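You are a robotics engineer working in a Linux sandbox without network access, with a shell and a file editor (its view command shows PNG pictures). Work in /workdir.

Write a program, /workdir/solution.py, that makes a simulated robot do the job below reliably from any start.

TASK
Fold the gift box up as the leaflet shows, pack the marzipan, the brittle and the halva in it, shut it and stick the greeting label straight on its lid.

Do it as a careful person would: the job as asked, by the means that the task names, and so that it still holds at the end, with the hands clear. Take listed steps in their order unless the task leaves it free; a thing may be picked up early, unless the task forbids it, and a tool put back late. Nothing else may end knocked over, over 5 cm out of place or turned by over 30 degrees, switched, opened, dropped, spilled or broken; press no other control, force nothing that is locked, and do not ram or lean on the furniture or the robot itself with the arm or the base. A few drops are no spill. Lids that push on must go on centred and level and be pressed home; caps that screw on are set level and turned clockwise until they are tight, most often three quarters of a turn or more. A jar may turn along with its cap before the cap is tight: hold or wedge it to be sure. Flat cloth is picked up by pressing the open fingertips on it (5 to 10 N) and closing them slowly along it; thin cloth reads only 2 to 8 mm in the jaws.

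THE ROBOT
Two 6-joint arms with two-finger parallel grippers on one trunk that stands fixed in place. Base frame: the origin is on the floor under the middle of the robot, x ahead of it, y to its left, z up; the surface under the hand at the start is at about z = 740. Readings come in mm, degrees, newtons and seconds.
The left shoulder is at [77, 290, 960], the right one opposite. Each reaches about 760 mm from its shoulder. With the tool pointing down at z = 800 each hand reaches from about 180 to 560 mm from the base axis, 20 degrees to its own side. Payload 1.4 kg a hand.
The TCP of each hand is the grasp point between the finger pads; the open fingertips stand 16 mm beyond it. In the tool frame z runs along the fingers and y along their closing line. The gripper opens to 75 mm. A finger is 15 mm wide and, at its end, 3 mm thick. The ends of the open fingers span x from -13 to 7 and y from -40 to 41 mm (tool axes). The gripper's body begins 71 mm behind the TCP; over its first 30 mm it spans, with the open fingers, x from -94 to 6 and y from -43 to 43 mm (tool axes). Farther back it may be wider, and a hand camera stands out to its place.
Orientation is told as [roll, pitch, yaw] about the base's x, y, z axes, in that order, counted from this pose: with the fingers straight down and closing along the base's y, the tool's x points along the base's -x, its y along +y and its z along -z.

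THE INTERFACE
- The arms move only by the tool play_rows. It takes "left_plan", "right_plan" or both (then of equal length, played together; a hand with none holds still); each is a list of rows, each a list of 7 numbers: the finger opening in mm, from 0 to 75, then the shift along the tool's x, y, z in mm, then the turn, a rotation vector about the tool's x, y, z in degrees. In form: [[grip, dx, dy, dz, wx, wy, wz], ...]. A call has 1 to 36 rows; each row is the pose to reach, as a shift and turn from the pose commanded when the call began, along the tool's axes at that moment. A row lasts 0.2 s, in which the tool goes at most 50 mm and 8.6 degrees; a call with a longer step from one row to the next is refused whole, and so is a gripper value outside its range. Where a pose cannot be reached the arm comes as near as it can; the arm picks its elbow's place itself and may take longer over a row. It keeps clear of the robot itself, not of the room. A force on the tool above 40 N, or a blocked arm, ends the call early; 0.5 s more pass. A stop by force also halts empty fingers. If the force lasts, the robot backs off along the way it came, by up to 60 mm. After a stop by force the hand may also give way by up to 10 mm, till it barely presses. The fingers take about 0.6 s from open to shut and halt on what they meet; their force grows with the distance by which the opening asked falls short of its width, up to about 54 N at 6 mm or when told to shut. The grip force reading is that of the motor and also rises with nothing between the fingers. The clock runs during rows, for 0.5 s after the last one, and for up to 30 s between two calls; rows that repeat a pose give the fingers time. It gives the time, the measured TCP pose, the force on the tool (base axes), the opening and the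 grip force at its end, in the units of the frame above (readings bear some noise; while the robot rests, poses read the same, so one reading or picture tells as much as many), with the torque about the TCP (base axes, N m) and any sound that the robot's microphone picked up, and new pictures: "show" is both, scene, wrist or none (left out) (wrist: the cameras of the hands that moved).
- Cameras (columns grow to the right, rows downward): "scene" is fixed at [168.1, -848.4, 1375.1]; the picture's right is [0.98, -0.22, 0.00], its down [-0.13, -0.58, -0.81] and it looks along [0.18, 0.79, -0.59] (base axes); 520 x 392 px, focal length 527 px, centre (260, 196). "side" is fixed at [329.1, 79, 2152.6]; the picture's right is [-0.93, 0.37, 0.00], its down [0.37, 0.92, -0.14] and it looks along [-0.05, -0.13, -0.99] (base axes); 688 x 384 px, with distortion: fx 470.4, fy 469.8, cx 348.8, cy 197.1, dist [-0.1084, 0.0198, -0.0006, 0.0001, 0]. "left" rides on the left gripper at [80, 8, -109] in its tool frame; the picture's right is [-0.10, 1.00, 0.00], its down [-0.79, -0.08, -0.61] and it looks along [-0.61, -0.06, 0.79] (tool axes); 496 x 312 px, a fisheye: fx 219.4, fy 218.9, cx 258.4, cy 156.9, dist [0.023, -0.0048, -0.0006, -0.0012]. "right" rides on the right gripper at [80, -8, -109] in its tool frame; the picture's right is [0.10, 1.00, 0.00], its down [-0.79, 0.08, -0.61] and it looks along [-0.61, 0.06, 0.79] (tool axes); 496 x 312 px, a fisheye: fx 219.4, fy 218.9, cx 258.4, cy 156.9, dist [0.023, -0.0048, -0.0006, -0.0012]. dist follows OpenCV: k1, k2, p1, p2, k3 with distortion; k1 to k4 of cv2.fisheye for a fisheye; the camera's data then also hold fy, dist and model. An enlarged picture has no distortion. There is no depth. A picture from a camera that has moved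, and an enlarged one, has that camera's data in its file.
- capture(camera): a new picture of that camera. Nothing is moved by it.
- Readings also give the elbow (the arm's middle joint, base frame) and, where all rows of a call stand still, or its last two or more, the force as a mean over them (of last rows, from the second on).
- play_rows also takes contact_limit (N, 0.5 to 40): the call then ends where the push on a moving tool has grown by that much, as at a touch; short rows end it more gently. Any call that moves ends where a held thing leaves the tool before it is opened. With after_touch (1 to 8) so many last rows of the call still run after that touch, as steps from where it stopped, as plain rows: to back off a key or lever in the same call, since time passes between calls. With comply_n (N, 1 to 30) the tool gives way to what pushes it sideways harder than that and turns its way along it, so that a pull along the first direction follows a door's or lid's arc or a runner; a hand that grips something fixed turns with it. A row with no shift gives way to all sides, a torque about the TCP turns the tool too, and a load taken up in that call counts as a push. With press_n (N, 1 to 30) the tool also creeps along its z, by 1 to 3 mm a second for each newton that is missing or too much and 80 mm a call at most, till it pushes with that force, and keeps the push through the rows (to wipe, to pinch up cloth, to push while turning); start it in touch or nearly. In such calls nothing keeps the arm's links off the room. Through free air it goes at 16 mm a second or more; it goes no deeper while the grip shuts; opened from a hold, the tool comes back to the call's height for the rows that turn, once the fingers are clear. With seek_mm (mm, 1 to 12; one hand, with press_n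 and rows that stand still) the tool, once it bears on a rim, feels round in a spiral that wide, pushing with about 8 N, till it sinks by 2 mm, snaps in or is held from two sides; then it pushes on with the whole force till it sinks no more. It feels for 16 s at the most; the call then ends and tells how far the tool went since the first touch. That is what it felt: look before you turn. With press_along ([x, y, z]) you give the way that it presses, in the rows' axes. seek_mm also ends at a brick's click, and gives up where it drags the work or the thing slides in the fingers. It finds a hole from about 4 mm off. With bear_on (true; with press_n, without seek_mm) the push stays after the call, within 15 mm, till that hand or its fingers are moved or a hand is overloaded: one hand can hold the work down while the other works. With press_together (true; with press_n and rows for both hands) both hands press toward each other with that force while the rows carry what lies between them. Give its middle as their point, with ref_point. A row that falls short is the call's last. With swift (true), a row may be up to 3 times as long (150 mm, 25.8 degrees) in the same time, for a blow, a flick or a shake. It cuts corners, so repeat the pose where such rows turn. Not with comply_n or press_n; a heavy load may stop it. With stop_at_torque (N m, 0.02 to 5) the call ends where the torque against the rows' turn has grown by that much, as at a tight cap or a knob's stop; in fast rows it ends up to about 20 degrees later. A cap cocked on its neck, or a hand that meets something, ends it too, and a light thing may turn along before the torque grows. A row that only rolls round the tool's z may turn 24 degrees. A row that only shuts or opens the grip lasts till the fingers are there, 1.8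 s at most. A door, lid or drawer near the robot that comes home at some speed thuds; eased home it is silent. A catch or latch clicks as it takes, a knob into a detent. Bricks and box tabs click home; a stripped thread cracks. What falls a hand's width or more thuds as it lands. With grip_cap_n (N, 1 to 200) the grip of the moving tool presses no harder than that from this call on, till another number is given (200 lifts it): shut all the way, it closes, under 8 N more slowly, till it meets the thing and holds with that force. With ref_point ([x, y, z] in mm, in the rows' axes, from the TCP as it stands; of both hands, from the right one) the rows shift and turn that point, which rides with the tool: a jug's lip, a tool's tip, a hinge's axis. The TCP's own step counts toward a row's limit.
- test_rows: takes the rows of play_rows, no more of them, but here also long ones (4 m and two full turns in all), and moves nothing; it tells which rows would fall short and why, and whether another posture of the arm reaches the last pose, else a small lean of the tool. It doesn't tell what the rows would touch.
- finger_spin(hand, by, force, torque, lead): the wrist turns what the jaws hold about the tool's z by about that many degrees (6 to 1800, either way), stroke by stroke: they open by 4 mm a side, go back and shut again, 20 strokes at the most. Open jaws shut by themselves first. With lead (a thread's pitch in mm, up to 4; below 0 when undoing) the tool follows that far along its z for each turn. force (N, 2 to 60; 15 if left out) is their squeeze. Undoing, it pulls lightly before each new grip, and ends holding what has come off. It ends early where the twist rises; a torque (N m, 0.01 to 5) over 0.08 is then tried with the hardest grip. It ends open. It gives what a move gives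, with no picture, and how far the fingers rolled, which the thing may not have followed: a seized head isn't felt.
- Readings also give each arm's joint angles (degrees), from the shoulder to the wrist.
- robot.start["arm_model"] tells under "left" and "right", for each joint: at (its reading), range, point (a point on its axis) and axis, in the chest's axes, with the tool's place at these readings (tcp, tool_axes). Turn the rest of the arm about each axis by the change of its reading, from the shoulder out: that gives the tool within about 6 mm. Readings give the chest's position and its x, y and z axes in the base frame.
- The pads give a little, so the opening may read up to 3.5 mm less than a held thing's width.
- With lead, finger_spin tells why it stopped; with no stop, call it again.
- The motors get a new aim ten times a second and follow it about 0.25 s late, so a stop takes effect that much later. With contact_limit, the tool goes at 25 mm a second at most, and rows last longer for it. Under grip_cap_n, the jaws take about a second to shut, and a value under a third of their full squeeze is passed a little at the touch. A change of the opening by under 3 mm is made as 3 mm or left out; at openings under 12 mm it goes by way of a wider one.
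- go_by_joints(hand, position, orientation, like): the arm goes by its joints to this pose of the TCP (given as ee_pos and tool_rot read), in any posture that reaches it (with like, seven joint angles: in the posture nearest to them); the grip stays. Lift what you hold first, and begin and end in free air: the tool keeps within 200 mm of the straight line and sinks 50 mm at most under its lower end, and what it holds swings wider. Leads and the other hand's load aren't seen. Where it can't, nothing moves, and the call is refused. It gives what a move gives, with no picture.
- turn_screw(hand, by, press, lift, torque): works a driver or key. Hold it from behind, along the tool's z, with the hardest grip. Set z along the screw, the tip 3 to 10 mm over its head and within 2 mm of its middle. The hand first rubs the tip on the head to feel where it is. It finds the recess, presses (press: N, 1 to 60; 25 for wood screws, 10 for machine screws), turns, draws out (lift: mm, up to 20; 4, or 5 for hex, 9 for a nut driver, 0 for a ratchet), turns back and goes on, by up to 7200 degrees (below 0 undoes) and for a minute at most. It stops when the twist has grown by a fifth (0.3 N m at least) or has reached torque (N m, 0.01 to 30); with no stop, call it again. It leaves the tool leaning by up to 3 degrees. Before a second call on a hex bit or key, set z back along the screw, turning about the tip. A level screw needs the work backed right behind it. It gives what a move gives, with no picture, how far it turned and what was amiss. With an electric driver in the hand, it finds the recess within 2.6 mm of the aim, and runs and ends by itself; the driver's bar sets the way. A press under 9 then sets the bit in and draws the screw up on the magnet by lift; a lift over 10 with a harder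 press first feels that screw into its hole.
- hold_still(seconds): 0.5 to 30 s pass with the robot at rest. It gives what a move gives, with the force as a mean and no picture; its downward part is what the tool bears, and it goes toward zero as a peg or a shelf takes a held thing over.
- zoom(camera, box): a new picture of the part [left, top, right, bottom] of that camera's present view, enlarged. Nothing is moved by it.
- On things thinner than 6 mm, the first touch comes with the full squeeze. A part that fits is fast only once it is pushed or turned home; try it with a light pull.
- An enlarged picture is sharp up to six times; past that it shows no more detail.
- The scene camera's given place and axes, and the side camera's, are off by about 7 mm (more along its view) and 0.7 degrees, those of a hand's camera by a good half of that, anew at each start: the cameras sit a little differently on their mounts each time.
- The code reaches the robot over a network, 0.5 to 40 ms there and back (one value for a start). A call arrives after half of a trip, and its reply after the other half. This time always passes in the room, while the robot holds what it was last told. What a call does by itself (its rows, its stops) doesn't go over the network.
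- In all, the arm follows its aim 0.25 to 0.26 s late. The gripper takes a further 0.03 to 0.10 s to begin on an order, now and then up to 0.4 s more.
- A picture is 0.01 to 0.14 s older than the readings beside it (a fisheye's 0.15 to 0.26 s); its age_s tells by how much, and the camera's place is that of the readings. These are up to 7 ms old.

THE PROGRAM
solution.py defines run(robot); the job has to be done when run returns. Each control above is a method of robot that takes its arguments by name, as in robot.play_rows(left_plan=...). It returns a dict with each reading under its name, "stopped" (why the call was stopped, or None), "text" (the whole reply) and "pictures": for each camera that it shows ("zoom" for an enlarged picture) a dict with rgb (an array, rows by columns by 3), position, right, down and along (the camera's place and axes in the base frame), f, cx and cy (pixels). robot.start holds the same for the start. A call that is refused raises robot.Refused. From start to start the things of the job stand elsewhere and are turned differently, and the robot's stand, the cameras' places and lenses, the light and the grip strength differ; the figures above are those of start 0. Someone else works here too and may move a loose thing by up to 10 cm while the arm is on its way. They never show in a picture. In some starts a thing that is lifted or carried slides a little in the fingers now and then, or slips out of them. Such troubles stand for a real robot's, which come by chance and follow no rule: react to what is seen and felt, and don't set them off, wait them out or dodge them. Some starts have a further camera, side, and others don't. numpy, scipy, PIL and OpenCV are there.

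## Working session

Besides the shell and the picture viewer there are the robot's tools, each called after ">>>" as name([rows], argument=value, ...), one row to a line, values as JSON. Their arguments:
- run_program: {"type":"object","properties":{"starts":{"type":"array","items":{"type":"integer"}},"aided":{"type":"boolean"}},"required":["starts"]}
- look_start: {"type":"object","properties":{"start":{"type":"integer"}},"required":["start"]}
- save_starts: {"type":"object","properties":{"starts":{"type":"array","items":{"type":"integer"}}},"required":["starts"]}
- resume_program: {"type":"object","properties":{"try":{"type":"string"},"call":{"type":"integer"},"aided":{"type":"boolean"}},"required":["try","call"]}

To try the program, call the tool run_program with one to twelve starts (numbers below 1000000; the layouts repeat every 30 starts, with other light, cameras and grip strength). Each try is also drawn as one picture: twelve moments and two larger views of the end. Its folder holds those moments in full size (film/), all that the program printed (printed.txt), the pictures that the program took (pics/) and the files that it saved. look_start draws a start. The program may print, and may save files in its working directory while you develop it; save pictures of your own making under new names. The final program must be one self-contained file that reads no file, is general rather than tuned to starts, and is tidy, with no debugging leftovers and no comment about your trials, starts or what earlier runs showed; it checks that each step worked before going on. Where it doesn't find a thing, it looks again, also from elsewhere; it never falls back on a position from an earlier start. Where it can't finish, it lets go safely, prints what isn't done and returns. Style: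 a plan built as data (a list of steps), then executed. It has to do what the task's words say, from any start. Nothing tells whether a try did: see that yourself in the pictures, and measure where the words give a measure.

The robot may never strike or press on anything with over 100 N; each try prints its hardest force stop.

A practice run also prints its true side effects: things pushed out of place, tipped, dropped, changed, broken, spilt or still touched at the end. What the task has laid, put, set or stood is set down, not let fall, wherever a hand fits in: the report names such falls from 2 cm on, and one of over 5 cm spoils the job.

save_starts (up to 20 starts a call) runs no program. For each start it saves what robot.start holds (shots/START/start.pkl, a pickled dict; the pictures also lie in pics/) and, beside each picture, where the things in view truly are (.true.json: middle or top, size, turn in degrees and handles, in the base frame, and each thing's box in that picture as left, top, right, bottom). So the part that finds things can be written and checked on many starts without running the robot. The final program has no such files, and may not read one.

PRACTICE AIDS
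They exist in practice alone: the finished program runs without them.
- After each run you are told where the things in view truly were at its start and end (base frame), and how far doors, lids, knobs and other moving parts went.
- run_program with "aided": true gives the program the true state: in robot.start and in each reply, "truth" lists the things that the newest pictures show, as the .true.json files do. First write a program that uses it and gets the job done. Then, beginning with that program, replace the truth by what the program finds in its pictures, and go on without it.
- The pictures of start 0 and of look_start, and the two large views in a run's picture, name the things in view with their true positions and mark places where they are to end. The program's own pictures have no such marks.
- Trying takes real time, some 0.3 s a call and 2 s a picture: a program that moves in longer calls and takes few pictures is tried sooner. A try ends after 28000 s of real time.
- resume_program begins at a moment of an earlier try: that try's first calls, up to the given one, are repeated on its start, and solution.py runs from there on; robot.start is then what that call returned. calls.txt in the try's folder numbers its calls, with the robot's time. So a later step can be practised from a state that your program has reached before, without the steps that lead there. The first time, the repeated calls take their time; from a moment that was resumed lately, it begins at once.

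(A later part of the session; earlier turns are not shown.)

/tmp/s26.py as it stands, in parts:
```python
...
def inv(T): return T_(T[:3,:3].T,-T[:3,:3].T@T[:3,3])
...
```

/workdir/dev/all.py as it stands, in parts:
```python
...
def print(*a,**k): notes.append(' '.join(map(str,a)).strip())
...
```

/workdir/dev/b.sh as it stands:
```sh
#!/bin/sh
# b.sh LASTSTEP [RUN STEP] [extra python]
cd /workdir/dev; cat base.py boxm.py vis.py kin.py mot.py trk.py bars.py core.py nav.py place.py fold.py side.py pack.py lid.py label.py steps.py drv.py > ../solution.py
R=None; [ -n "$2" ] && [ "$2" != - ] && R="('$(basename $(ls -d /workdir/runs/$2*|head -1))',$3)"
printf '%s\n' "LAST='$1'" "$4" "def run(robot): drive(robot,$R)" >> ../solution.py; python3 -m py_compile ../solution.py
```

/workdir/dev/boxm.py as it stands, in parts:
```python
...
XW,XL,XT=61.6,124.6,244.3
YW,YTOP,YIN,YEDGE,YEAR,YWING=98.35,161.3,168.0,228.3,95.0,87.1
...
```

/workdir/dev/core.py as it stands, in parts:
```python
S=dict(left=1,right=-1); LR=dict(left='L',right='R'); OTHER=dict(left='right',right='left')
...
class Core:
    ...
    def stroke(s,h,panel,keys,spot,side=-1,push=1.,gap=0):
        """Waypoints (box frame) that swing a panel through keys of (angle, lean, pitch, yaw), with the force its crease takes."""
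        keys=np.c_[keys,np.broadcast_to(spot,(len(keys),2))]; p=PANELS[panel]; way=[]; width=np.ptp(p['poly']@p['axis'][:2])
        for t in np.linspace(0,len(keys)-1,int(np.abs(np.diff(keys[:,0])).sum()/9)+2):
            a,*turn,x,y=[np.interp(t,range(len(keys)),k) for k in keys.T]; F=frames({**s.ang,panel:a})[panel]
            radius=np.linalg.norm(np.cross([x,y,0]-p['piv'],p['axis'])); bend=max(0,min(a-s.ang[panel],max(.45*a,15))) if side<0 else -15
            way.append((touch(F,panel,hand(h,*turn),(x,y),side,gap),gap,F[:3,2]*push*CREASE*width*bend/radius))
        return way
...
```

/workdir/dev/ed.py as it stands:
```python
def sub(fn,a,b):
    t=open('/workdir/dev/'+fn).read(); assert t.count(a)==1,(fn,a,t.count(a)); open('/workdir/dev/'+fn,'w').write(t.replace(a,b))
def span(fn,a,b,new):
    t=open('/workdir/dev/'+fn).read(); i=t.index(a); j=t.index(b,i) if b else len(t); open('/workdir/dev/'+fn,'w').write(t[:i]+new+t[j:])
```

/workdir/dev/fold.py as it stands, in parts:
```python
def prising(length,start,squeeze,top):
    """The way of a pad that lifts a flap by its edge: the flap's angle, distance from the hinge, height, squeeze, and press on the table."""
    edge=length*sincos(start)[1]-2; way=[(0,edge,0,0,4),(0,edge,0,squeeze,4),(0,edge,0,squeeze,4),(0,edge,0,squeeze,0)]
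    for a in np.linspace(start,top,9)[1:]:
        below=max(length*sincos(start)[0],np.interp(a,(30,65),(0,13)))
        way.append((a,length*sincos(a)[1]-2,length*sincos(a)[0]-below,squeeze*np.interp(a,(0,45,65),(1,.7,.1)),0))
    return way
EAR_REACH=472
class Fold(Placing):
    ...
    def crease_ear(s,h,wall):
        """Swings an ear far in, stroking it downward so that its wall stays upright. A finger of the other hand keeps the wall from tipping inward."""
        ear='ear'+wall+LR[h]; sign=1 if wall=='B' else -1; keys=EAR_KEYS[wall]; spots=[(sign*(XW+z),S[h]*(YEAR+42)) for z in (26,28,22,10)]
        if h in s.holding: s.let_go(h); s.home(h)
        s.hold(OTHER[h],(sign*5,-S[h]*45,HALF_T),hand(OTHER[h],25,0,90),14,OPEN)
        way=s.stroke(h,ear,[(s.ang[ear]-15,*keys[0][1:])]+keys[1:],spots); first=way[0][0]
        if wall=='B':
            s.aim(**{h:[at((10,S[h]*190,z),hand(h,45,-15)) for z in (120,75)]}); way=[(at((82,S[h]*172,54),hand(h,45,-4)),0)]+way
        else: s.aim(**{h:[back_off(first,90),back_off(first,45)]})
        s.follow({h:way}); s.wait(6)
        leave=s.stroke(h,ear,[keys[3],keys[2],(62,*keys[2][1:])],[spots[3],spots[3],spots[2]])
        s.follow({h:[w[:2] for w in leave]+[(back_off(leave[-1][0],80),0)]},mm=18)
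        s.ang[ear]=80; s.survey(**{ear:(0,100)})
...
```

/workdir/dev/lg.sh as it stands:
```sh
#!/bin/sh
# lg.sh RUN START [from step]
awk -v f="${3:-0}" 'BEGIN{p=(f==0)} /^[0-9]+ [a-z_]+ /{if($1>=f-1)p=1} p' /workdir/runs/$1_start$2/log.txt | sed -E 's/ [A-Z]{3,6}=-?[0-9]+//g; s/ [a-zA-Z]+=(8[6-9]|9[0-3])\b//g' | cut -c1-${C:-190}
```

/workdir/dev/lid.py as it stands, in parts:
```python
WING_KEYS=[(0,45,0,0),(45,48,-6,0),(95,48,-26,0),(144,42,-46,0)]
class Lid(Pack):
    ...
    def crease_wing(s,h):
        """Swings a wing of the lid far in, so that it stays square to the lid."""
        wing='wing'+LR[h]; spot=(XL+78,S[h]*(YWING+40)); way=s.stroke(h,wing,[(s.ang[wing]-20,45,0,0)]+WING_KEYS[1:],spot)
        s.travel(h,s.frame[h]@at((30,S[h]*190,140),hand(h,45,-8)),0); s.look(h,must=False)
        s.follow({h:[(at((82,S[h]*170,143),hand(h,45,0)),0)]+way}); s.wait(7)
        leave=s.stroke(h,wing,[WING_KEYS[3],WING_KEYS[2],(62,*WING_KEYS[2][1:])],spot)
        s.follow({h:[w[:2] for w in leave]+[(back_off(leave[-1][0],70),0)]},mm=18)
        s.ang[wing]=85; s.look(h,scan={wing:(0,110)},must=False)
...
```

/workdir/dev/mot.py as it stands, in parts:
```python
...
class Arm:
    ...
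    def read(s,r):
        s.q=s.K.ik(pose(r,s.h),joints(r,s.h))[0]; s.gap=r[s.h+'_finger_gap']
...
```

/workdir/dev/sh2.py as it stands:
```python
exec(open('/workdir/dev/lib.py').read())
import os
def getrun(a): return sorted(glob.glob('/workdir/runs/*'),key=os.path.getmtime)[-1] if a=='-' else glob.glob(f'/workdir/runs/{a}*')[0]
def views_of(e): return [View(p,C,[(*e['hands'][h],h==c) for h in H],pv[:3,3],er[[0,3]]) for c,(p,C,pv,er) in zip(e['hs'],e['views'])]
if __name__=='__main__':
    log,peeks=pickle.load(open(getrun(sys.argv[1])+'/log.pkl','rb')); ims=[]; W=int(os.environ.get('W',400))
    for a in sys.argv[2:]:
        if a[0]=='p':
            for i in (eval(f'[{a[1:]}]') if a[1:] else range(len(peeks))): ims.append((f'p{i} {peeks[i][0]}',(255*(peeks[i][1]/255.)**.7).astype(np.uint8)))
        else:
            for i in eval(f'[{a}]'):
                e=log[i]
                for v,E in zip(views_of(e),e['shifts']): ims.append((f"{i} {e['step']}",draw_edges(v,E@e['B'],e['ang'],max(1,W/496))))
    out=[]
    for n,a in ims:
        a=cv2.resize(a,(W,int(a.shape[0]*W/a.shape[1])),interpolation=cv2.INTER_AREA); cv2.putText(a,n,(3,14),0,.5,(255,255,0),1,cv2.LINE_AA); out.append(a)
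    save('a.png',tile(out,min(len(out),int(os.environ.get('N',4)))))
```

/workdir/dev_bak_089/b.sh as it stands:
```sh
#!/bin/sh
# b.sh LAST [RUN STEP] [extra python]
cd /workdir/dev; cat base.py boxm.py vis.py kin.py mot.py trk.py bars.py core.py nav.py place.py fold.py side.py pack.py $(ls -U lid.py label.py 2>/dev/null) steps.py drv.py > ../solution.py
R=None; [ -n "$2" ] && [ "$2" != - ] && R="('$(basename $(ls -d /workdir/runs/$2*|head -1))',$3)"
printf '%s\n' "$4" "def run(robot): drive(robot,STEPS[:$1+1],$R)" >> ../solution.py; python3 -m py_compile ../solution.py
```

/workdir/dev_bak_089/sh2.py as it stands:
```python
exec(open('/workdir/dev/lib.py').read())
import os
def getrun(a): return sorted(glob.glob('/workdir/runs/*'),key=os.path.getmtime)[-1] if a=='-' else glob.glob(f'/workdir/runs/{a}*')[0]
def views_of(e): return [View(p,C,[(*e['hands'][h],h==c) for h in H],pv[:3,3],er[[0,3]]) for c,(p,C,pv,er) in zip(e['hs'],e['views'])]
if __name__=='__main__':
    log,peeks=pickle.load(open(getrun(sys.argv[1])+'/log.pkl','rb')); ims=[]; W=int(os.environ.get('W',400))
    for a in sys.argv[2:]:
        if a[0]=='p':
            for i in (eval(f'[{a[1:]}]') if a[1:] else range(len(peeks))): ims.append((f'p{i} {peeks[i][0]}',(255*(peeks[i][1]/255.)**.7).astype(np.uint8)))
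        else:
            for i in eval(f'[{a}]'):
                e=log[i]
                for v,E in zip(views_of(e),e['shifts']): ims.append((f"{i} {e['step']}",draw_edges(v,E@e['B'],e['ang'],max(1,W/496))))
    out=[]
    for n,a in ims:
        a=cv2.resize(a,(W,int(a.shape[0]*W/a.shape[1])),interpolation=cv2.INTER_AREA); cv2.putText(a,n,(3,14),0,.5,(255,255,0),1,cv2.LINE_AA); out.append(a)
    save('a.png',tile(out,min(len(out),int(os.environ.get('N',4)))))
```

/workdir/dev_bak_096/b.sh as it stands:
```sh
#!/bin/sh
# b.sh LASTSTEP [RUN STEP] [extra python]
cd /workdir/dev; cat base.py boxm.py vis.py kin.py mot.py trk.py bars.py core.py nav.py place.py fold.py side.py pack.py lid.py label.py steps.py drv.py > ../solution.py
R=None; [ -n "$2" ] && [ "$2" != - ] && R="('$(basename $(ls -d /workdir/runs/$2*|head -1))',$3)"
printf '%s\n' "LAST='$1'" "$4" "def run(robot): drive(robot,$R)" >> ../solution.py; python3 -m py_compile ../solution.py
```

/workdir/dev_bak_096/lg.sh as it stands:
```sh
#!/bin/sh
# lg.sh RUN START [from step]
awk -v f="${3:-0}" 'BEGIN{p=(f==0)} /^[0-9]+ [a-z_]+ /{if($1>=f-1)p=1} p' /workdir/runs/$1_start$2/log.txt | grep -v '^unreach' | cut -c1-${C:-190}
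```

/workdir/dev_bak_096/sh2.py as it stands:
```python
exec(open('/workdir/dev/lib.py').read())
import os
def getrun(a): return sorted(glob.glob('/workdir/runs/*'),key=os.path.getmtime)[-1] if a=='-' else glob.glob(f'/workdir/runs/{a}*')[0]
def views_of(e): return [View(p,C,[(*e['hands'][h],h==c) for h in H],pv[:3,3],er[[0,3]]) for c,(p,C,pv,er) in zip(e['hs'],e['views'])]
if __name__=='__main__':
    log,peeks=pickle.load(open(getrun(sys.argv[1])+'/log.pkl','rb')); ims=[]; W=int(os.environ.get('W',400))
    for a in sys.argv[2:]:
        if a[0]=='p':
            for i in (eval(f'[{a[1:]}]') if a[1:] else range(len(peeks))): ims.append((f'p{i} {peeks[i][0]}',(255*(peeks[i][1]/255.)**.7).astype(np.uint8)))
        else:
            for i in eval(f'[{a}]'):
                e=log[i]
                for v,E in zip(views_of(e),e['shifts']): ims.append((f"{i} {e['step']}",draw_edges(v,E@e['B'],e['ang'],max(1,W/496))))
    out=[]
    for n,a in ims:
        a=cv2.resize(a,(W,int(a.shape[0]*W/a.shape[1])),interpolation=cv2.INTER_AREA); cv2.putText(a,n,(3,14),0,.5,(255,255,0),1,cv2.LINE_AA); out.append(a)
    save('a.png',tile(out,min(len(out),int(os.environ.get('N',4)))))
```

>>> resume_program(try="102_start5", call=137, aided=true)

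```text
start 5: the program ran to its end; ended at 305 s after 67 calls; force stops 0; side effects: eid box is still touched; picture: runs/110_start5/film.png
truly, at the start (base frame, mm): gift box middle [242.0, -21.0, 741.0], turned -92.0 degrees; marzipan middle [218.0, 426.0, 757.0], turned -143.0 degrees; gift box inside top [246.0, -21.0, 743.0], turned -92.0 degrees; brittle middle [271.0, 364.0, 756.0], turned -139.0 degrees; halva middle [324.0, 302.0, 757.0], turned -135.0 degrees; greeting label middle [380.0, -342.0, 815.0], turned -79.0 degrees; gift box back wall middle [336.0, -24.0, 741.0], turned to -0.0 degrees (shut 90.0, open 0.0); gift box right outer wall middle [239.0, -151.0, 741.0], turned to 0.0 degrees (shut 90.0, open 0.0); gift box front wall middle [150.0, -18.0, 741.0], turned to 0.0 degrees (shut 90.0, open 0.0); gift box right back ear middle [330.0, -146.0, 741.0], turned to 0.0 degrees (shut 90.0, open 0.0); gift box left outer wall middle [246.0, 109.0, 741.0], turned to 0.0 degrees (shut 90.0, open 0.0); gift box right wall top middle [238.0, -186.0, 741.0], turned to 0.0 degrees (shut 90.0, open 0.0); gift box left back ear middle [338.0, 99.0, 741.0], turned to 0.0 degrees (shut 90.0, open 0.0); gift box right front ear middle [147.0, -141.0, 741.0], turned to -0.0 degrees (shut 90.0, open 0.0); sweets board middle [271.0, 364.0, 744.0], turned -139.0 degrees; gift box lid middle [427.0, -27.0, 741.0], turned to -0.0 degrees (shut 90.0, open 0.0)
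truly, at the end (base frame, mm): gift box middle [414.0, 4.0, 741.0], turned -98.0 degrees; marzipan middle [219.0, 429.0, 757.0], turned -141.0 degrees; gift box inside top [418.0, 4.0, 743.0], turned -98.0 degrees; brittle middle [275.0, 369.0, 756.0], turned -137.0 degrees; halva middle [331.0, 310.0, 757.0], turned -133.0 degrees; greeting label middle [380.0, -342.0, 815.0], turned -79.0 degrees; gift box right front ear middle [360.0, -87.0, 777.0], turned to 82.9 degrees (shut 90.0, open 0.0); gift box right back ear middle [447.0, -97.0, 780.0], turned to 87.5 degrees (shut 90.0, open 0.0); gift box right outer wall middle [396.0, -124.0, 742.0], turned to 0.0 degrees (shut 90.0, open 0.0); gift box front wall middle [347.0, 14.0, 772.0], turned to 78.1 degrees (shut 90.0, open 0.0); gift box back wall middle [486.0, -6.0, 771.0], turned to 68.9 degrees (shut 90.0, open 0.0); gift box right wall top middle [391.0, -159.0, 742.0], turned to 0.7 degrees (shut 90.0, open 0.0); gift box right inner wall middle [386.0, -193.0, 742.0], turned to 0.8 degrees (shut 90.0, open 0.0); gift box lid middle [519.0, -10.0, 856.0], turned to -0.3 degrees (shut 90.0, open 0.0); gift box left front ear middle [387.0, 105.0, 777.0], turned to 88.6 degrees (shut 90.0, open 0.0); gift box left back ear middle [474.0, 93.0, 780.0], turned to 87.0 degrees (shut 90.0, open 0.0)
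truly, parts that move: gift box back wall turns from 90 (shut) to 0 (open) degrees: -0 at the start, -0 to 138 on the way, 68.9 at the end; gift box right outer wall turns from 90 (shut) to 0 (open) degrees: 0 at the start, 0 to 0.3 on the way, 0 at the end; gift box front wall turns from 90 (shut) to 0 (open) degrees: 0 at the start, 0 to 138.4 on the way, 78.1 at the end; gift box right back ear turns from 90 (shut) to 0 (open) degrees: 0 at the start, 0 to 149.4 on the way, 87.5 at the end; gift box left outer wall turns from 90 (shut) to 0 (open) degrees: 0 at the start, 0 to 2.2 on the way, 0 at the end; gift box right wall top turns from 90 (shut) to 0 (open) degrees: 0 at the start, 0 to 1.1 on the way, 0.7 at the end; gift box left back ear turns from 90 (shut) to 0 (open) degrees: 0 at the start, -3 to 148.1 on the way, 87 at the end; gift box right front ear turns from 90 (shut) to 0 (open) degrees: -0 at the start, -7.3 to 152.6 on the way, 82.9 at the end
END 12crease_ear 204 []
```

```bash
cd /workdir; C=170 dev/lg.sh 110 5 | head -24; W=330 N=4 python3 dev/sh2.py 110 p0,1,2,3
```

```text
    0 414,4,-8,0  back=70 earBL=14 79,143,22 e0,4,0 F5,-1,-1 F-2,-1,22
    3 414,4,-8,0  back=70 earBL=32 49,136,21 e-8,1,-11 F9,1,-3 F-1,-1,22
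    6 414,4,-8,0  back=70 earBL=54 33,125,29 e-8,2,-7 F8,2,-2 F-1,-2,21
    9 414,4,-8,0  back=72 earBL=84 20,104,29 e-11,-1,-7 F5,2,-4 F-1,-1,22
    12 414,4,-8,0  back=72 earBL=110 17,80,23 e-13,-3,-9 F5,0,-4 F-1,-1,22
    15 414,4,-8,0  back=72 earBL=136 31,63,18 e-8,-1,-4 F1,2,3 F-1,-0,22
    18 414,4,-8,0  back=69 earBL=146 38,60,14 e-6,-0,-4 F1,2,3 F0,-1,21
   held 414,4,-8  back=69 earBL=148 earFR=83 front=78 e-2,1,-2 e-3,1,0
    0 414,4,-8,0  back=69 earBL=128 42,75,23 e9,4,1 F-1,-0,-4 F-2,-2,23
    3 414,4,-8,0  back=69 37,98,28 e11,3,4 F-6,-0,2 F-1,-2,21
    6 414,4,-8,0  back=69 33,111,30 e2,0,-0 F-7,-0,2 F-1,-2,23
    9 414,4,-8,0  back=69 7,176,79 e2,1,-3 F5,0,-3 F-0,-2,22
12 crease_ear left B @ 204 414,4,-8,0  back=69 earFR=83 front=78
```

View /workdir/v/a.png

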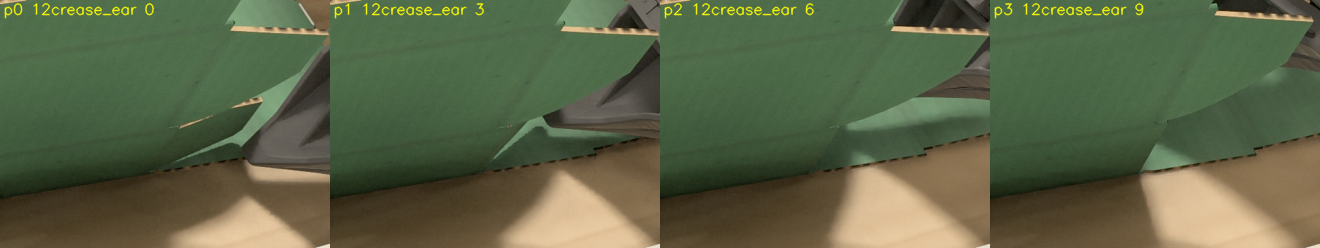

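```bash
cd /workdir; dev/b.sh crease_ear 102_start5 11 "MAXT=0; TSTEP='12'; TRACE=(8,'back','earBL'); TPEEK=dict(size=90,at=(60,120,40),cam='side')"; sed -n '138,152p' runs/102_start5/calls.txt | tr '\n' ';'; python3 - <<'E'
exec(open('/workdir/dev/geo.py').read())
for run in ('102_start5','110_start5'):
  log,_=pickle.load(open(f'runs/{run}/log.pkl','rb'))
  for e in log:
    if e['step'][:2] in('11','12','13'): print(run,e['step'],e['hs'],{k:round(e['ang'][k]) for k in('back','earBL')},e['true'].get('back'),e['true'].get('earBL'),[(inv(e['trueB'])@E@e['B'])[:3,3].round() for E in e['shifts']])
E
```

```text
138 271.1 s play_rows;139 272.2 s play_rows;140 272.2 s capture;141 275.2 s play_rows;142 279.4 s play_rows;143 279.4 s capture;144 286.6 s play_rows;145 293.1 s hold_still;146 293.1 s zoom;147 293.1 s capture;148 293.1 s capture;149 296.9 s play_rows;150 300.6 s play_rows;151 300.6 s capture;152 302.5 s play_rows;102_start5 11crease_ear ('right',) {'back': 70, 'earBL': 13} 69.8 None [array([9., 2., 5.])]
102_start5 11crease_ear ('left',) {'back': 69, 'earBL': 13} 69.8 None [array([ 8., -6.,  2.])]
102_start5 11crease_ear ('left',) {'back': 70, 'earBL': 14} 69.8 None [array([ 5., -4.,  2.])]
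102_start5 12crease_ear ('right',) {'back': 70, 'earBL': 13} 69.8 None [array([ 6., -1.,  3.])]
102_start5 12crease_ear ('left',) {'back': 69, 'earBL': 12} 69.8 13.7 [array([10., -3.,  1.])]
102_start5 12crease_ear ('left',) {'back': 74, 'earBL': 22} 74.4 None [array([ 7., -5.,  3.])]
102_start5 13crease_ear ('right',) {'back': 74, 'earBL': 21} 74.4 None [array([ 6., -1.,  3.])]
102_start5 13crease_ear ('left',) {'back': 74, 'earBL': 21} 74.4 21.3 [array([11., -3.,  2.])]
102_start5 13crease_ear ('left',) {'back': 66, 'earBL': 23} 65.6 None [array([ 5., -4.,  2.])]
110_start5 12crease_ear ('right',) {'back': 69, 'earBL': 13} 69.8 None [array([6., 0., 3.])]
110_start5 12crease_ear ('left',) {'back': 69, 'earBL': 12} 69.8 13.7 [array([11., -3.,  2.])]
110_start5 12crease_ear ('left',) {'back': 69, 'earBL': 85} 68.9 87.0 [array([ 5., -5.,  2.])]
```

>>> resume_program(try="102_start5", call=137, aided=true)

```text
start 5: the program ran to its end; ended at 302 s after 37 calls; force stops 0; side effects: eid box is still touched; picture: runs/111_start5/film.png
truly, at the start (base frame, mm): gift box middle [242.0, -21.0, 741.0], turned -92.0 degrees; marzipan middle [218.0, 426.0, 757.0], turned -143.0 degrees; gift box inside top [246.0, -21.0, 743.0], turned -92.0 degrees; brittle middle [271.0, 364.0, 756.0], turned -139.0 degrees; halva middle [324.0, 302.0, 757.0], turned -135.0 degrees; greeting label middle [380.0, -342.0, 815.0], turned -79.0 degrees; gift box back wall middle [336.0, -24.0, 741.0], turned to -0.0 degrees (shut 90.0, open 0.0); gift box right outer wall middle [239.0, -151.0, 741.0], turned to 0.0 degrees (shut 90.0, open 0.0); gift box front wall middle [150.0, -18.0, 741.0], turned to 0.0 degrees (shut 90.0, open 0.0); gift box right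 back ear middle [330.0, -146.0, 741.0], turned to 0.0 degrees (shut 90.0, open 0.0); gift box left outer wall middle [246.0, 109.0, 741.0], turned to 0.0 degrees (shut 90.0, open 0.0); gift box right wall top middle [238.0, -186.0, 741.0], turned to 0.0 degrees (shut 90.0, open 0.0); gift box left back ear middle [338.0, 99.0, 741.0], turned to 0.0 degrees (shut 90.0, open 0.0); gift box right front ear middle [147.0, -141.0, 741.0], turned to -0.0 degrees (shut 90.0, open 0.0); sweets board middle [271.0, 364.0, 744.0], turned -139.0 degrees; gift box lid middle [427.0, -27.0, 741.0], turned to -0.0 degrees (shut 90.0, open 0.0)
truly, at the end (base frame, mm): gift box middle [414.0, 4.0, 741.0], turned -98.0 degrees; marzipan middle [219.0, 429.0, 757.0], turned -141.0 degrees; gift box inside top [418.0, 4.0, 743.0], turned -98.0 degrees; brittle middle [275.0, 369.0, 756.0], turned -137.0 degrees; halva middle [331.0, 310.0, 757.0], turned -133.0 degrees; greeting label middle [380.0, -342.0, 815.0], turned -79.0 degrees; gift box right back ear middle [446.0, -97.0, 779.0], turned to 87.5 degrees (shut 90.0, open 0.0); gift box right front ear middle [359.0, -87.0, 777.0], turned to 82.9 degrees (shut 90.0, open 0.0); gift box right outer wall middle [396.0, -125.0, 741.0], turned to 0.0 degrees (shut 90.0, open 0.0); gift box back wall middle [486.0, -6.0, 771.0], turned to 69.8 degrees (shut 90.0, open 0.0); gift box front wall middle [347.0, 14.0, 772.0], turned to 78.0 degrees (shut 90.0, open 0.0); gift box right wall top middle [391.0, -159.0, 742.0], turned to 0.7 degrees (shut 90.0, open 0.0); gift box right inner wall middle [386.0, -193.0, 742.0], turned to 0.8 degrees (shut 90.0, open 0.0); gift box lid middle [517.0, -10.0, 857.0], turned to -0.3 degrees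 (shut 90.0, open 0.0); gift box right lid wing middle [502.0, -120.0, 858.0], turned to -0.9 degrees (shut 90.0, open 0.0); gift box left front ear middle [387.0, 104.0, 777.0], turned to 88.6 degrees (shut 90.0, open 0.0)
truly, parts that move: gift box back wall turns from 90 (shut) to 0 (open) degrees: -0 at the start, -0 to 69.8 on the way, 69.8 at the end; gift box right outer wall turns from 90 (shut) to 0 (open) degrees: 0 at the start, 0 to 0 on the way, 0 at the end; gift box front wall turns from 90 (shut) to 0 (open) degrees: 0 at the start, 0 to 78.2 on the way, 78 at the end; gift box right back ear turns from 90 (shut) to 0 (open) degrees: 0 at the start, 0 to 87.5 on the way, 87.5 at the end; gift box left outer wall turns from 90 (shut) to 0 (open) degrees: 0 at the start, 0 to 0 on the way, 0 at the end; gift box right wall top turns from 90 (shut) to 0 (open) degrees: 0 at the start, 0 to 0.7 on the way, 0.7 at the end; gift box left back ear turns from 90 (shut) to 0 (open) degrees: 0 at the start, 0 to 13.7 on the way, 12.5 at the end; gift box right front ear turns from 90 (shut) to 0 (open) degrees: -0 at the start, -0 to 82.9 on the way, 82.9 at the end
END 12crease_ear 174 []
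```

```bash
cd /workdir; C=170 dev/lg.sh 111 5 | head -24; W=330 N=4 python3 dev/sh2.py 111 p0,1,2,3
```

```text
    0 414,4,-8,0  back=70 earBL=14 35,128,27 e-11,-0,-8 F8,2,-2 F1,-1,21
    8 414,4,-8,0  back=70 earBL=12 21,70,23 e-11,-5,-6 F5,-0,-5 F1,-1,22
    16 414,4,-8,0  back=70 earBL=12 37,59,14 e-6,-1,-3 F1,-0,3 F-0,-2,21
   held 414,4,-8  back=70 earBL=12 earFR=83 front=78 e-1,-0,-0 e-3,-1,-0
    0 414,4,-8,0  back=70 earBL=12 33,106,33 e5,1,4 F-2,0,-1 F-0,-2,22
    8 414,4,-8,0  back=70 earBL=12 8,175,79 e3,1,-3 F7,0,-2 F1,-0,21
12 crease_ear left B @ 174 414,4,-8,0 back=70 earFR=83 front=78
```

```bash
cd /workdir; python3 - <<'E'
exec(open('/workdir/dev/ed.py').read())
sub('core.py',"        return way\n    def follow","        return way[:1]*2+way\n    def follow")
sub('fold.py',"spots=[(sign*(XW+z),S[h]*(YEAR+42)) for z in (26,28,22,10)]","spots=[(sign*(XW+z),S[h]*(YEAR+r)) for z,r in ((28,31),(30,35),(23,38),(10,41))]")
sub('lid.py',"spot=(XL+78,S[h]*(YWING+40)); way=s.stroke(h,wing,[(s.ang[wing]-20,45,0,0)]+WING_KEYS[1:],spot)","spots=[(XL+78,S[h]*(YWING+r)) for r in (29,33,37,40)]; way=s.stroke(h,wing,[(s.ang[wing]-20,45,0,0)]+WING_KEYS[1:],spots)")
sub('lid.py',"(62,*WING_KEYS[2][1:])],spot)","(62,*WING_KEYS[2][1:])],spots[3])")
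E
dev/b.sh end - - 'MAXT=2'
```

```text
(no output)
```

>>> run_program(starts=[1,2,3,4,5,6], aided=true)

```text
start 1: the program ran to its end; ended at 729 s after 354 calls; force stops 0; side effects: eid halva is still touched; picture: runs/112_start1/film.png
truly, at the start (base frame, mm): gift box middle [379.0, -35.0, 741.0], turned -93.0 degrees; marzipan middle [504.0, 319.0, 757.0], turned -117.0 degrees; gift box inside top [383.0, -35.0, 743.0], turned -93.0 degrees; brittle middle [580.0, 286.0, 756.0], turned -113.0 degrees; halva middle [655.0, 254.0, 757.0], turned -109.0 degrees; greeting label middle [468.0, -422.0, 815.0], turned -89.0 degrees; gift box right front ear middle [281.0, -152.0, 741.0], turned to -0.0 degrees (shut 90.0, open 0.0); gift box front wall middle [286.0, -30.0, 741.0], turned to 0.0 degrees (shut 90.0, open 0.0); gift box right outer wall middle [372.0, -164.0, 741.0], turned to 0.0 degrees (shut 90.0, open 0.0); gift box right wall top middle [370.0, -199.0, 741.0], turned to 0.0 degrees (shut 90.0, open 0.0); gift box right inner wall middle [369.0, -233.0, 741.0], turned to 0.0 degrees (shut 90.0, open 0.0); gift box right back ear middle [464.0, -162.0, 741.0], turned to 0.0 degrees (shut 90.0, open 0.0); gift box back wall middle [472.0, -39.0, 741.0], turned to -0.0 degrees (shut 90.0, open 0.0); gift box left front ear middle [294.0, 92.0, 741.0], turned to -0.0 degrees (shut 90.0, open 0.0); gift box left outer wall middle [386.0, 95.0, 741.0], turned to 0.0 degrees (shut 90.0, open 0.0); gift box left wall top middle [387.0, 130.0, 741.0], turned to 0.0 degrees (shut 90.0, open 0.0)
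truly, at the end (base frame, mm): gift box middle [380.0, -23.0, 741.0], turned -84.0 degrees; marzipan middle [376.0, 37.0, 752.0], turned -174.0 degrees; gift box inside top [384.0, -22.0, 743.0], turned -84.0 degrees; brittle middle [387.0, -69.0, 751.0], turned -173.0 degrees; halva middle [677.0, 247.0, 757.0], turned -108.0 degrees; greeting label middle [468.0, -422.0, 815.0], turned -89.0 degrees; sweets board middle [580.0, 286.0, 744.0], turned -113.0 degrees; gift box right lid wing middle [454.0, -126.0, 865.0], turned to -1.1 degrees (shut 90.0, open 0.0); gift box right wall top middle [389.0, -117.0, 805.0], turned to 83.8 degrees (shut 90.0, open 0.0); gift box right outer wall middle [390.0, -121.0, 773.0], turned to 89.6 degrees (shut 90.0, open 0.0); gift box right inner wall middle [389.0, -113.0, 774.0], turned to 95.5 degrees (shut 90.0, open 0.0); gift box tuck flap middle [444.0, -16.0, 952.0], turned to -0.0 degrees (shut 90.0, open 0.0); label feeder middle [509.0, -421.0, 777.0], turned -89.0 degrees; gift box lid middle [442.0, -16.0, 864.0], turned to -0.2 degrees (shut 90.0, open 0.0); gift box left lid wing middle [431.0, 94.0, 865.0], turned to -0.2 degrees (shut 90.0, open 0.0); gift box front wall middle [318.0, -29.0, 773.0], turned to 89.4 degrees (shut 90.0, open 0.0)
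truly, parts that move: gift box right front ear turns from 90 (shut) to 0 (open) degrees: -0 at the start, -8.1 to 147.4 on the way, 89.5 at the end; gift box front wall turns from 90 (shut) to 0 (open) degrees: 0 at the start, 0 to 138.8 on the way, 89.4 at the end; gift box right outer wall turns from 90 (shut) to 0 (open) degrees: 0 at the start, 0 to 90.4 on the way, 89.6 at the end; gift box right wall top turns from 90 (shut) to 0 (open) degrees: 0 at the start, 0 to 88.9 on the way, 83.8 at the end; gift box right inner wall turns from 90 (shut) to 0 (open) degrees: 0 at the start, -1.2 to 122 on the way, 95.5 at the end; gift box right back ear turns from 90 (shut) to 0 (open) degrees: 0 at the start, 0 to 145.9 on the way, 90 at the end; gift box back wall turns from 90 (shut) to 0 (open) degrees: -0 at the start, -0 to 138.9 on the way, 89.4 at the end; gift box left front ear turns from 90 (shut) to 0 (open) degrees: -0 at the start, -8.1 to 145.1 on the way, 89.5 at the end
END 40recover 354 ['20lift_side@226', '26roll_side@253', '39pick@351']

start 2: the program ran to its end; ended at 223 s after 153 calls; force stops 0; side effects: eid box is still touched; picture: runs/112_start2/film.png
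truly, at the start (base frame, mm): gift box middle [274.0, 2.0, 741.0], turned -118.0 degrees; marzipan middle [409.0, 416.0, 757.0], turned -167.0 degrees; gift box inside top [278.0, 1.0, 743.0], turned -118.0 degrees; brittle middle [433.0, 337.0, 756.0], turned -163.0 degrees; halva middle [457.0, 259.0, 757.0], turned -159.0 degrees; greeting label middle [330.0, -393.0, 815.0], turned -87.0 degrees; gift box right outer wall middle [214.0, -113.0, 741.0], turned to 0.0 degrees (shut 90.0, open 0.0); gift box back wall middle [357.0, -41.0, 741.0], turned to -0.0 degrees (shut 90.0, open 0.0); gift box right back ear middle [298.0, -149.0, 741.0], turned to 0.0 degrees (shut 90.0, open 0.0); gift box front wall middle [192.0, 46.0, 741.0], turned to 0.0 degrees (shut 90.0, open 0.0); gift box right wall top middle [197.0, -144.0, 741.0], turned to 0.0 degrees (shut 90.0, open 0.0); gift box right front ear middle [136.0, -63.0, 741.0], turned to -0.0 degrees (shut 90.0, open 0.0); gift box right inner wall middle [181.0, -174.0, 741.0], turned to 0.0 degrees (shut 90.0, open 0.0); gift box left inner wall middle [367.0, 179.0, 741.0], turned to 0.0 degrees (shut 90.0, open 0.0); gift box left front ear middle [250.0, 153.0, 741.0], turned to -0.0 degrees (shut 90.0, open 0.0); gift box left outer wall middle [335.0, 117.0, 741.0], turned to 0.0 degrees (shut 90.0, open 0.0)
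truly, at the end (base frame, mm): gift box middle [290.0, -89.0, 741.0], turned -90.0 degrees; marzipan middle [409.0, 416.0, 757.0], turned -167.0 degrees; gift box inside top [294.0, -89.0, 743.0], turned -90.0 degrees; brittle middle [433.0, 337.0, 756.0], turned -163.0 degrees; halva middle [457.0, 259.0, 757.0], turned -159.0 degrees; greeting label middle [330.0, -394.0, 815.0], turned -86.0 degrees; gift box back wall middle [358.0, -89.0, 773.0], turned to 78.3 degrees (shut 90.0, open 0.0); gift box left outer wall middle [290.0, 41.0, 742.0], turned to 1.8 degrees (shut 90.0, open 0.0); gift box left back ear middle [356.0, 33.0, 771.0], turned to 4.0 degrees (shut 90.0, open 0.0); gift box right front ear middle [198.0, -212.0, 743.0], turned to 1.0 degrees (shut 90.0, open 0.0); gift box front wall middle [197.0, -89.0, 742.0], turned to 1.1 degrees (shut 90.0, open 0.0); gift box lid middle [377.0, -89.0, 862.0], turned to -0.1 degrees (shut 90.0, open 0.0); gift box left wall top middle [290.0, 76.0, 744.0], turned to 1.0 degrees (shut 90.0, open 0.0); gift box left front ear middle [199.0, 33.0, 743.0], turned to 1.2 degrees (shut 90.0, open 0.0); gift box left lid wing middle [378.0, 21.0, 863.0], turned to -1.3 degrees (shut 90.0, open 0.0); gift box right outer wall middle [290.0, -219.0, 741.0], turned to -0.0 degrees (shut 90.0, open 0.0)
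truly, parts that move: gift box right outer wall turns from 90 (shut) to 0 (open) degrees: 0 at the start, -3.4 to 1.2 on the way, -0 at the end; gift box back wall turns from 90 (shut) to 0 (open) degrees: -0 at the start, -0 to 138.5 on the way, 78.3 at the end; gift box right back ear turns from 90 (shut) to 0 (open) degrees: 0 at the start, 0 to 81.2 on the way, 8 at the end; gift box front wall turns from 90 (shut) to 0 (open) degrees: 0 at the start, 0 to 1.1 on the way, 1.1 at the end; gift box right wall top turns from 90 (shut) to 0 (open) degrees: 0 at the start, -12.2 to 1.2 on the way, 1.2 at the end; gift box right front ear turns from 90 (shut) to 0 (open) degrees: -0 at the start, -0 to 1.2 on the way, 1 at the end; gift box right inner wall turns from 90 (shut) to 0 (open) degrees: 0 at the start, 0 to 1.3 on the way, 1.2 at the end; gift box left inner wall turns from 90 (shut) to 0 (open) degrees: 0 at the start, 0 to 0.2 on the way, 0.1 at the end
END 12recover 153 ['7lift_front@88', '9lift_front@119', '11lift_front@150']

start 3: the program ran to its end; ended at 959 s after 473 calls; force stops 0; side effects: eid label is still touched; eid box flap is still touched; picture: runs/112_start3/film.png
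truly, at the start (base frame, mm): gift box middle [235.0, -115.0, 741.0], turned -93.0 degrees; marzipan middle [410.0, 258.0, 757.0], turned 89.0 degrees; gift box inside top [239.0, -115.0, 743.0], turned -93.0 degrees; brittle middle [328.0, 255.0, 756.0], turned 93.0 degrees; halva middle [246.0, 251.0, 757.0], turned 97.0 degrees; greeting label middle [377.0, -392.0, 815.0], turned -105.0 degrees; gift box back wall middle [328.0, -120.0, 741.0], turned to -0.0 degrees (shut 90.0, open 0.0); gift box left inner wall middle [246.0, 84.0, 741.0], turned to 0.0 degrees (shut 90.0, open 0.0); gift box left wall top middle [244.0, 50.0, 741.0], turned to 0.0 degrees (shut 90.0, open 0.0); gift box right back ear middle [320.0, -242.0, 741.0], turned to 0.0 degrees (shut 90.0, open 0.0); gift box left back ear middle [333.0, 2.0, 741.0], turned to 0.0 degrees (shut 90.0, open 0.0); gift box lid middle [419.0, -125.0, 741.0], turned to -0.0 degrees (shut 90.0, open 0.0); gift box left outer wall middle [242.0, 15.0, 741.0], turned to 0.0 degrees (shut 90.0, open 0.0); gift box right outer wall middle [228.0, -245.0, 741.0], turned to 0.0 degrees (shut 90.0, open 0.0); gift box right lid wing middle [414.0, -235.0, 741.0], turned to 0.0 degrees (shut 90.0, open 0.0); sweets board middle [328.0, 255.0, 744.0], turned 93.0 degrees
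truly, at the end (base frame, mm): gift box middle [347.0, -31.0, 742.0], turned -108.0 degrees; marzipan middle [368.0, 28.0, 752.0], turned 162.0 degrees; brittle middle [336.0, -82.0, 752.0], turned 162.0 degrees; halva middle [353.0, -22.0, 752.0], turned 165.0 degrees; greeting label middle [297.0, -122.0, 845.0], turned -91.0 degrees; gift box left lid wing middle [375.0, 52.0, 833.0], turned to 87.7 degrees (shut 90.0, open 0.0); gift box right lid wing middle [321.0, -115.0, 833.0], turned to 87.8 degrees (shut 90.0, open 0.0); gift box tuck flap middle [302.0, -17.0, 879.0], turned to 74.2 degrees (shut 90.0, open 0.0); gift box right wall top middle [318.0, -122.0, 804.0], turned to 93.1 degrees (shut 90.0, open 0.0); gift box left wall top middle [375.0, 60.0, 805.0], turned to 83.6 degrees (shut 90.0, open 0.0); gift box left front ear middle [343.0, 70.0, 772.0], turned to 89.5 degrees (shut 90.0, open 0.0); gift box lid middle [365.0, -37.0, 848.0], turned to 42.2 degrees (shut 90.0, open 0.0); gift box right outer wall middle [317.0, -125.0, 773.0], turned to 89.6 degrees (shut 90.0, open 0.0); gift box right inner wall middle [319.0, -118.0, 773.0], turned to 86.3 degrees (shut 90.0, open 0.0); gift box left inner wall middle [374.0, 56.0, 775.0], turned to 95.7 degrees (shut 90.0, open 0.0); gift box left outer wall middle [376.0, 63.0, 773.0], turned to 89.6 degrees (shut 90.0, open 0.0)
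truly, parts that move: gift box back wall turns from 90 (shut) to 0 (open) degrees: -0 at the start, -0 to 138.7 on the way, 91.2 at the end; gift box left inner wall turns from 90 (shut) to 0 (open) degrees: 0 at the start, 0 to 109.6 on the way, 95.7 at the end; gift box left wall top turns from 90 (shut) to 0 (open) degrees: 0 at the start, 0 to 98.4 on the way, 83.6 at the end; gift box right back ear turns from 90 (shut) to 0 (open) degrees: 0 at the start, 0 to 146.8 on the way, 89.5 at the end; gift box left back ear turns from 90 (shut) to 0 (open) degrees: 0 at the start, -5 to 143.3 on the way, 89.9 at the end; gift box lid turns from 90 (shut) to 0 (open) degrees: -0 at the start, -28.3 to 42.2 on the way, 42.2 at the end; gift box left outer wall turns from 90 (shut) to 0 (open) degrees: 0 at the start, -0.1 to 90.4 on the way, 89.6 at the end; gift box right outer wall turns from 90 (shut) to 0 (open) degrees: 0 at the start, 0 to 90.4 on the way, 89.6 at the end
END 49recover 473 ['20lift_side@244', '30pick@331', '48stick_label@470']

start 4: the program ran to its end; ended at 288 s after 160 calls; force stops 0; side effects: eid box is still touched; picture: runs/112_start4/film.png
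truly, at the start (base frame, mm): gift box middle [397.0, -82.0, 741.0], turned -120.0 degrees; marzipan middle [347.0, 191.0, 757.0], turned -75.0 degrees; gift box inside top [401.0, -84.0, 743.0], turned -120.0 degrees; brittle middle [425.0, 217.0, 756.0], turned -71.0 degrees; halva middle [503.0, 244.0, 757.0], turned -67.0 degrees; greeting label middle [511.0, -388.0, 815.0], turned -97.0 degrees; sweets board middle [425.0, 217.0, 744.0], turned -71.0 degrees; gift box left front ear middle [380.0, 70.0, 741.0], turned to -0.0 degrees (shut 90.0, open 0.0); gift box left inner wall middle [498.0, 90.0, 741.0], turned to 0.0 degrees (shut 90.0, open 0.0); gift box left wall top middle [480.0, 60.0, 741.0], turned to 0.0 degrees (shut 90.0, open 0.0); gift box left outer wall middle [463.0, 30.0, 741.0], turned to 0.0 degrees (shut 90.0, open 0.0); gift box front wall middle [317.0, -35.0, 741.0], turned to 0.0 degrees (shut 90.0, open 0.0); gift box right inner wall middle [297.0, -254.0, 741.0], turned to 0.0 degrees (shut 90.0, open 0.0); gift box left back ear middle [538.0, -23.0, 741.0], turned to 0.0 degrees (shut 90.0, open 0.0); gift box right wall top middle [314.0, -224.0, 741.0], turned to 0.0 degrees (shut 90.0, open 0.0); label feeder middle [551.0, -392.0, 777.0], turned -97.0 degrees
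truly, at the end (base frame, mm): gift box middle [353.0, -131.0, 741.0], turned -86.0 degrees; marzipan middle [347.0, 191.0, 757.0], turned -75.0 degrees; gift box inside top [357.0, -131.0, 743.0], turned -86.0 degrees; brittle middle [425.0, 217.0, 756.0], turned -71.0 degrees; halva middle [503.0, 244.0, 757.0], turned -67.0 degrees; greeting label middle [511.0, -388.0, 815.0], turned -97.0 degrees; gift box back wall middle [421.0, -126.0, 772.0], turned to 77.9 degrees (shut 90.0, open 0.0); gift box front wall middle [261.0, -137.0, 742.0], turned to 0.1 degrees (shut 90.0, open 0.0); gift box right front ear middle [270.0, -259.0, 742.0], turned to 0.7 degrees (shut 90.0, open 0.0); gift box left outer wall middle [345.0, -1.0, 742.0], turned to 0.1 degrees (shut 90.0, open 0.0); gift box left back ear middle [411.0, -4.0, 771.0], turned to 2.9 degrees (shut 90.0, open 0.0); gift box lid middle [441.0, -125.0, 862.0], turned to -0.2 degrees (shut 90.0, open 0.0); gift box left wall top middle [342.0, 34.0, 742.0], turned to 0.2 degrees (shut 90.0, open 0.0); gift box left front ear middle [254.0, -15.0, 742.0], turned to 1.0 degrees (shut 90.0, open 0.0); gift box left lid wing middle [434.0, -15.0, 863.0], turned to -1.1 degrees (shut 90.0, open 0.0); gift box right back ear middle [427.0, -249.0, 772.0], turned to 5.1 degrees (shut 90.0, open 0.0)
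truly, parts that move: gift box left front ear turns from 90 (shut) to 0 (open) degrees: -0 at the start, -0 to 1.8 on the way, 1 at the end; gift box left inner wall turns from 90 (shut) to 0 (open) degrees: 0 at the start, 0 to 0.1 on the way, 0.1 at the end; gift box left wall top turns from 90 (shut) to 0 (open) degrees: 0 at the start, 0 to 0.2 on the way, 0.2 at the end; gift box left outer wall turns from 90 (shut) to 0 (open) degrees: 0 at the start, 0 to 1.3 on the way, 0.1 at the end; gift box front wall turns from 90 (shut) to 0 (open) degrees: 0 at the start, 0 to 1.3 on the way, 0.1 at the end; gift box right inner wall turns from 90 (shut) to 0 (open) degrees: 0 at the start, 0 to 1 on the way, 0.8 at the end; gift box left back ear turns from 90 (shut) to 0 (open) degrees: 0 at the start, -19.7 to 57 on the way, 2.9 at the end; gift box right wall top turns from 90 (shut) to 0 (open) degrees: 0 at the start, 0 to 1.1 on the way, 0.9 at the end
END 12recover 160 ['7lift_front@99', '9lift_front@141', '11lift_front@157']

start 5: the program ran to its end; ended at 648 s after 324 calls; force stops 0; side effects: none; picture: runs/112_start5/film.png
truly, at the start (base frame, mm): gift box middle [242.0, -21.0, 741.0], turned -92.0 degrees; marzipan middle [218.0, 426.0, 757.0], turned -143.0 degrees; gift box inside top [246.0, -21.0, 743.0], turned -92.0 degrees; brittle middle [271.0, 364.0, 756.0], turned -139.0 degrees; halva middle [324.0, 302.0, 757.0], turned -135.0 degrees; greeting label middle [380.0, -342.0, 815.0], turned -79.0 degrees; gift box back wall middle [336.0, -24.0, 741.0], turned to -0.0 degrees (shut 90.0, open 0.0); gift box right outer wall middle [239.0, -151.0, 741.0], turned to 0.0 degrees (shut 90.0, open 0.0); gift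 box front wall middle [150.0, -18.0, 741.0], turned to 0.0 degrees (shut 90.0, open 0.0); gift box right back ear middle [330.0, -146.0, 741.0], turned to 0.0 degrees (shut 90.0, open 0.0); gift box left outer wall middle [246.0, 109.0, 741.0], turned to 0.0 degrees (shut 90.0, open 0.0); gift box right wall top middle [238.0, -186.0, 741.0], turned to 0.0 degrees (shut 90.0, open 0.0); gift box left back ear middle [338.0, 99.0, 741.0], turned to 0.0 degrees (shut 90.0, open 0.0); gift box right front ear middle [147.0, -141.0, 741.0], turned to -0.0 degrees (shut 90.0, open 0.0); sweets board middle [271.0, 364.0, 744.0], turned -139.0 degrees; gift box lid middle [427.0, -27.0, 741.0], turned to -0.0 degrees (shut 90.0, open 0.0)
truly, at the end (base frame, mm): gift box middle [360.0, -22.0, 741.0], turned -84.0 degrees; marzipan middle [222.0, 427.0, 757.0], turned -139.0 degrees; gift box inside top [364.0, -22.0, 743.0], turned -84.0 degrees; brittle middle [279.0, 369.0, 756.0], turned -135.0 degrees; halva middle [337.0, 311.0, 757.0], turned -131.0 degrees; greeting label middle [380.0, -342.0, 815.0], turned -79.0 degrees; sweets board middle [280.0, 369.0, 744.0], turned -135.0 degrees; gift box right lid wing middle [434.0, -126.0, 865.0], turned to -0.7 degrees (shut 90.0, open 0.0); label feeder middle [419.0, -334.0, 777.0], turned -79.0 degrees; gift box right wall top middle [369.0, -117.0, 805.0], turned to 85.4 degrees (shut 90.0, open 0.0); gift box right outer wall middle [369.0, -120.0, 773.0], turned to 89.6 degrees (shut 90.0, open 0.0); gift box right inner wall middle [368.0, -113.0, 774.0], turned to 93.9 degrees (shut 90.0, open 0.0); gift box right back ear middle [403.0, -113.0, 772.0], turned to 89.5 degrees (shut 90.0, open 0.0); gift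 box tuck flap middle [424.0, -16.0, 952.0], turned to -0.0 degrees (shut 90.0, open 0.0); gift box lid middle [423.0, -16.0, 864.0], turned to -0.3 degrees (shut 90.0, open 0.0); gift box front wall middle [298.0, -28.0, 773.0], turned to 89.2 degrees (shut 90.0, open 0.0)
truly, parts that move: gift box back wall turns from 90 (shut) to 0 (open) degrees: -0 at the start, -0 to 136.4 on the way, 89.2 at the end; gift box right outer wall turns from 90 (shut) to 0 (open) degrees: 0 at the start, -0.1 to 90.5 on the way, 89.6 at the end; gift box front wall turns from 90 (shut) to 0 (open) degrees: 0 at the start, 0 to 137.6 on the way, 89.2 at the end; gift box right back ear turns from 90 (shut) to 0 (open) degrees: 0 at the start, -0.1 to 141.9 on the way, 89.5 at the end; gift box left outer wall turns from 90 (shut) to 0 (open) degrees: 0 at the start, -0.5 to 90.2 on the way, 89.6 at the end; gift box right wall top turns from 90 (shut) to 0 (open) degrees: 0 at the start, 0 to 88.4 on the way, 85.4 at the end; gift box left back ear turns from 90 (shut) to 0 (open) degrees: 0 at the start, -2.6 to 146.5 on the way, 89.5 at the end; gift box right front ear turns from 90 (shut) to 0 (open) degrees: -0 at the start, -5.7 to 145.8 on the way, 89.5 at the end
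END 31recover 324 ['14lift_side@188', '17roll_side@205', '30pick@321']

start 6: the program ran to its end; ended at 90 s after 88 calls; force stops 0; side effects: none; picture: runs/112_start6/film.png
truly, at the start (base frame, mm): gift box middle [304.0, 100.0, 741.0], turned -58.0 degrees; marzipan middle [520.0, 433.0, 757.0], turned 88.0 degrees; gift box inside top [308.0, 102.0, 743.0], turned -58.0 degrees; brittle middle [438.0, 430.0, 756.0], turned 92.0 degrees; halva middle [356.0, 426.0, 757.0], turned 96.0 degrees; greeting label middle [412.0, -290.0, 815.0], turned -85.0 degrees; gift box front wall middle [226.0, 50.0, 741.0], turned to 0.0 degrees (shut 90.0, open 0.0); gift box right front ear middle [292.0, -53.0, 741.0], turned to -0.0 degrees (shut 90.0, open 0.0); gift box right outer wall middle [374.0, -10.0, 741.0], turned to 0.0 degrees (shut 90.0, open 0.0); gift box right wall top middle [392.0, -40.0, 741.0], turned to 0.0 degrees (shut 90.0, open 0.0); gift box right inner wall middle [411.0, -69.0, 741.0], turned to 0.0 degrees (shut 90.0, open 0.0); gift box back wall middle [383.0, 149.0, 741.0], turned to -0.0 degrees (shut 90.0, open 0.0); gift box right back ear middle [447.0, 45.0, 741.0], turned to 0.0 degrees (shut 90.0, open 0.0); gift box left front ear middle [161.0, 154.0, 741.0], turned to -0.0 degrees (shut 90.0, open 0.0); gift box left outer wall middle [235.0, 210.0, 741.0], turned to 0.0 degrees (shut 90.0, open 0.0); gift box left wall top middle [216.0, 239.0, 741.0], turned to 0.0 degrees (shut 90.0, open 0.0)
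truly, at the end (base frame, mm): gift box middle [286.0, 79.0, 742.0], turned -62.0 degrees; marzipan middle [520.0, 433.0, 757.0], turned 88.0 degrees; gift box inside top [289.0, 81.0, 743.0], turned -62.0 degrees; brittle middle [438.0, 430.0, 756.0], turned 92.0 degrees; halva middle [356.0, 426.0, 757.0], turned 96.0 degrees; greeting label middle [412.0, -290.0, 815.0], turned -85.0 degrees; gift box right wall top middle [362.0, -67.0, 742.0], turned to 0.0 degrees (shut 90.0, open 0.0); gift box right outer wall middle [346.0, -36.0, 742.0], turned to -0.0 degrees (shut 90.0, open 0.0); gift box right inner wall middle [378.0, -97.0, 742.0], turned to 0.0 degrees (shut 90.0, open 0.0); gift box right back ear middle [423.0, 13.0, 742.0], turned to 0.0 degrees (shut 90.0, open 0.0); gift box left wall top middle [209.0, 226.0, 742.0], turned to 0.0 degrees (shut 90.0, open 0.0); gift box left inner wall middle [193.0, 256.0, 742.0], turned to 0.0 degrees (shut 90.0, open 0.0); gift box left outer wall middle [225.0, 195.0, 742.0], turned to 0.0 degrees (shut 90.0, open 0.0); gift box right front ear middle [261.0, -72.0, 742.0], turned to 0.0 degrees (shut 90.0, open 0.0); gift box left front ear middle [148.0, 145.0, 742.0], turned to 0.0 degrees (shut 90.0, open 0.0); gift box left back ear middle [310.0, 230.0, 742.0], turned to 0.0 degrees (shut 90.0, open 0.0)
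truly, parts that move: gift box front wall turns from 90 (shut) to 0 (open) degrees: 0 at the start, 0 to 0 on the way, 0 at the end; gift box right front ear turns from 90 (shut) to 0 (open) degrees: -0 at the start, -0 to -0 on the way, 0 at the end; gift box right outer wall turns from 90 (shut) to 0 (open) degrees: 0 at the start, 0 to 0 on the way, -0 at the end; gift box right wall top turns from 90 (shut) to 0 (open) degrees: 0 at the start, 0 to 0 on the way, 0 at the end; gift box right inner wall turns from 90 (shut) to 0 (open) degrees: 0 at the start, 0 to 0 on the way, 0 at the end; gift box back wall turns from 90 (shut) to 0 (open) degrees: -0 at the start, -0 to -0 on the way, 0 at the end; gift box right back ear turns from 90 (shut) to 0 (open) degrees: 0 at the start, 0 to 0 on the way, 0 at the end; gift box left front ear turns from 90 (shut) to 0 (open) degrees: -0 at the start, -0 to -0 on the way, 0 at the end
END 11recover 88 ['4prise_back_ears@47', '7prise_back_ears@66', '10prise_back_ears@85']
```

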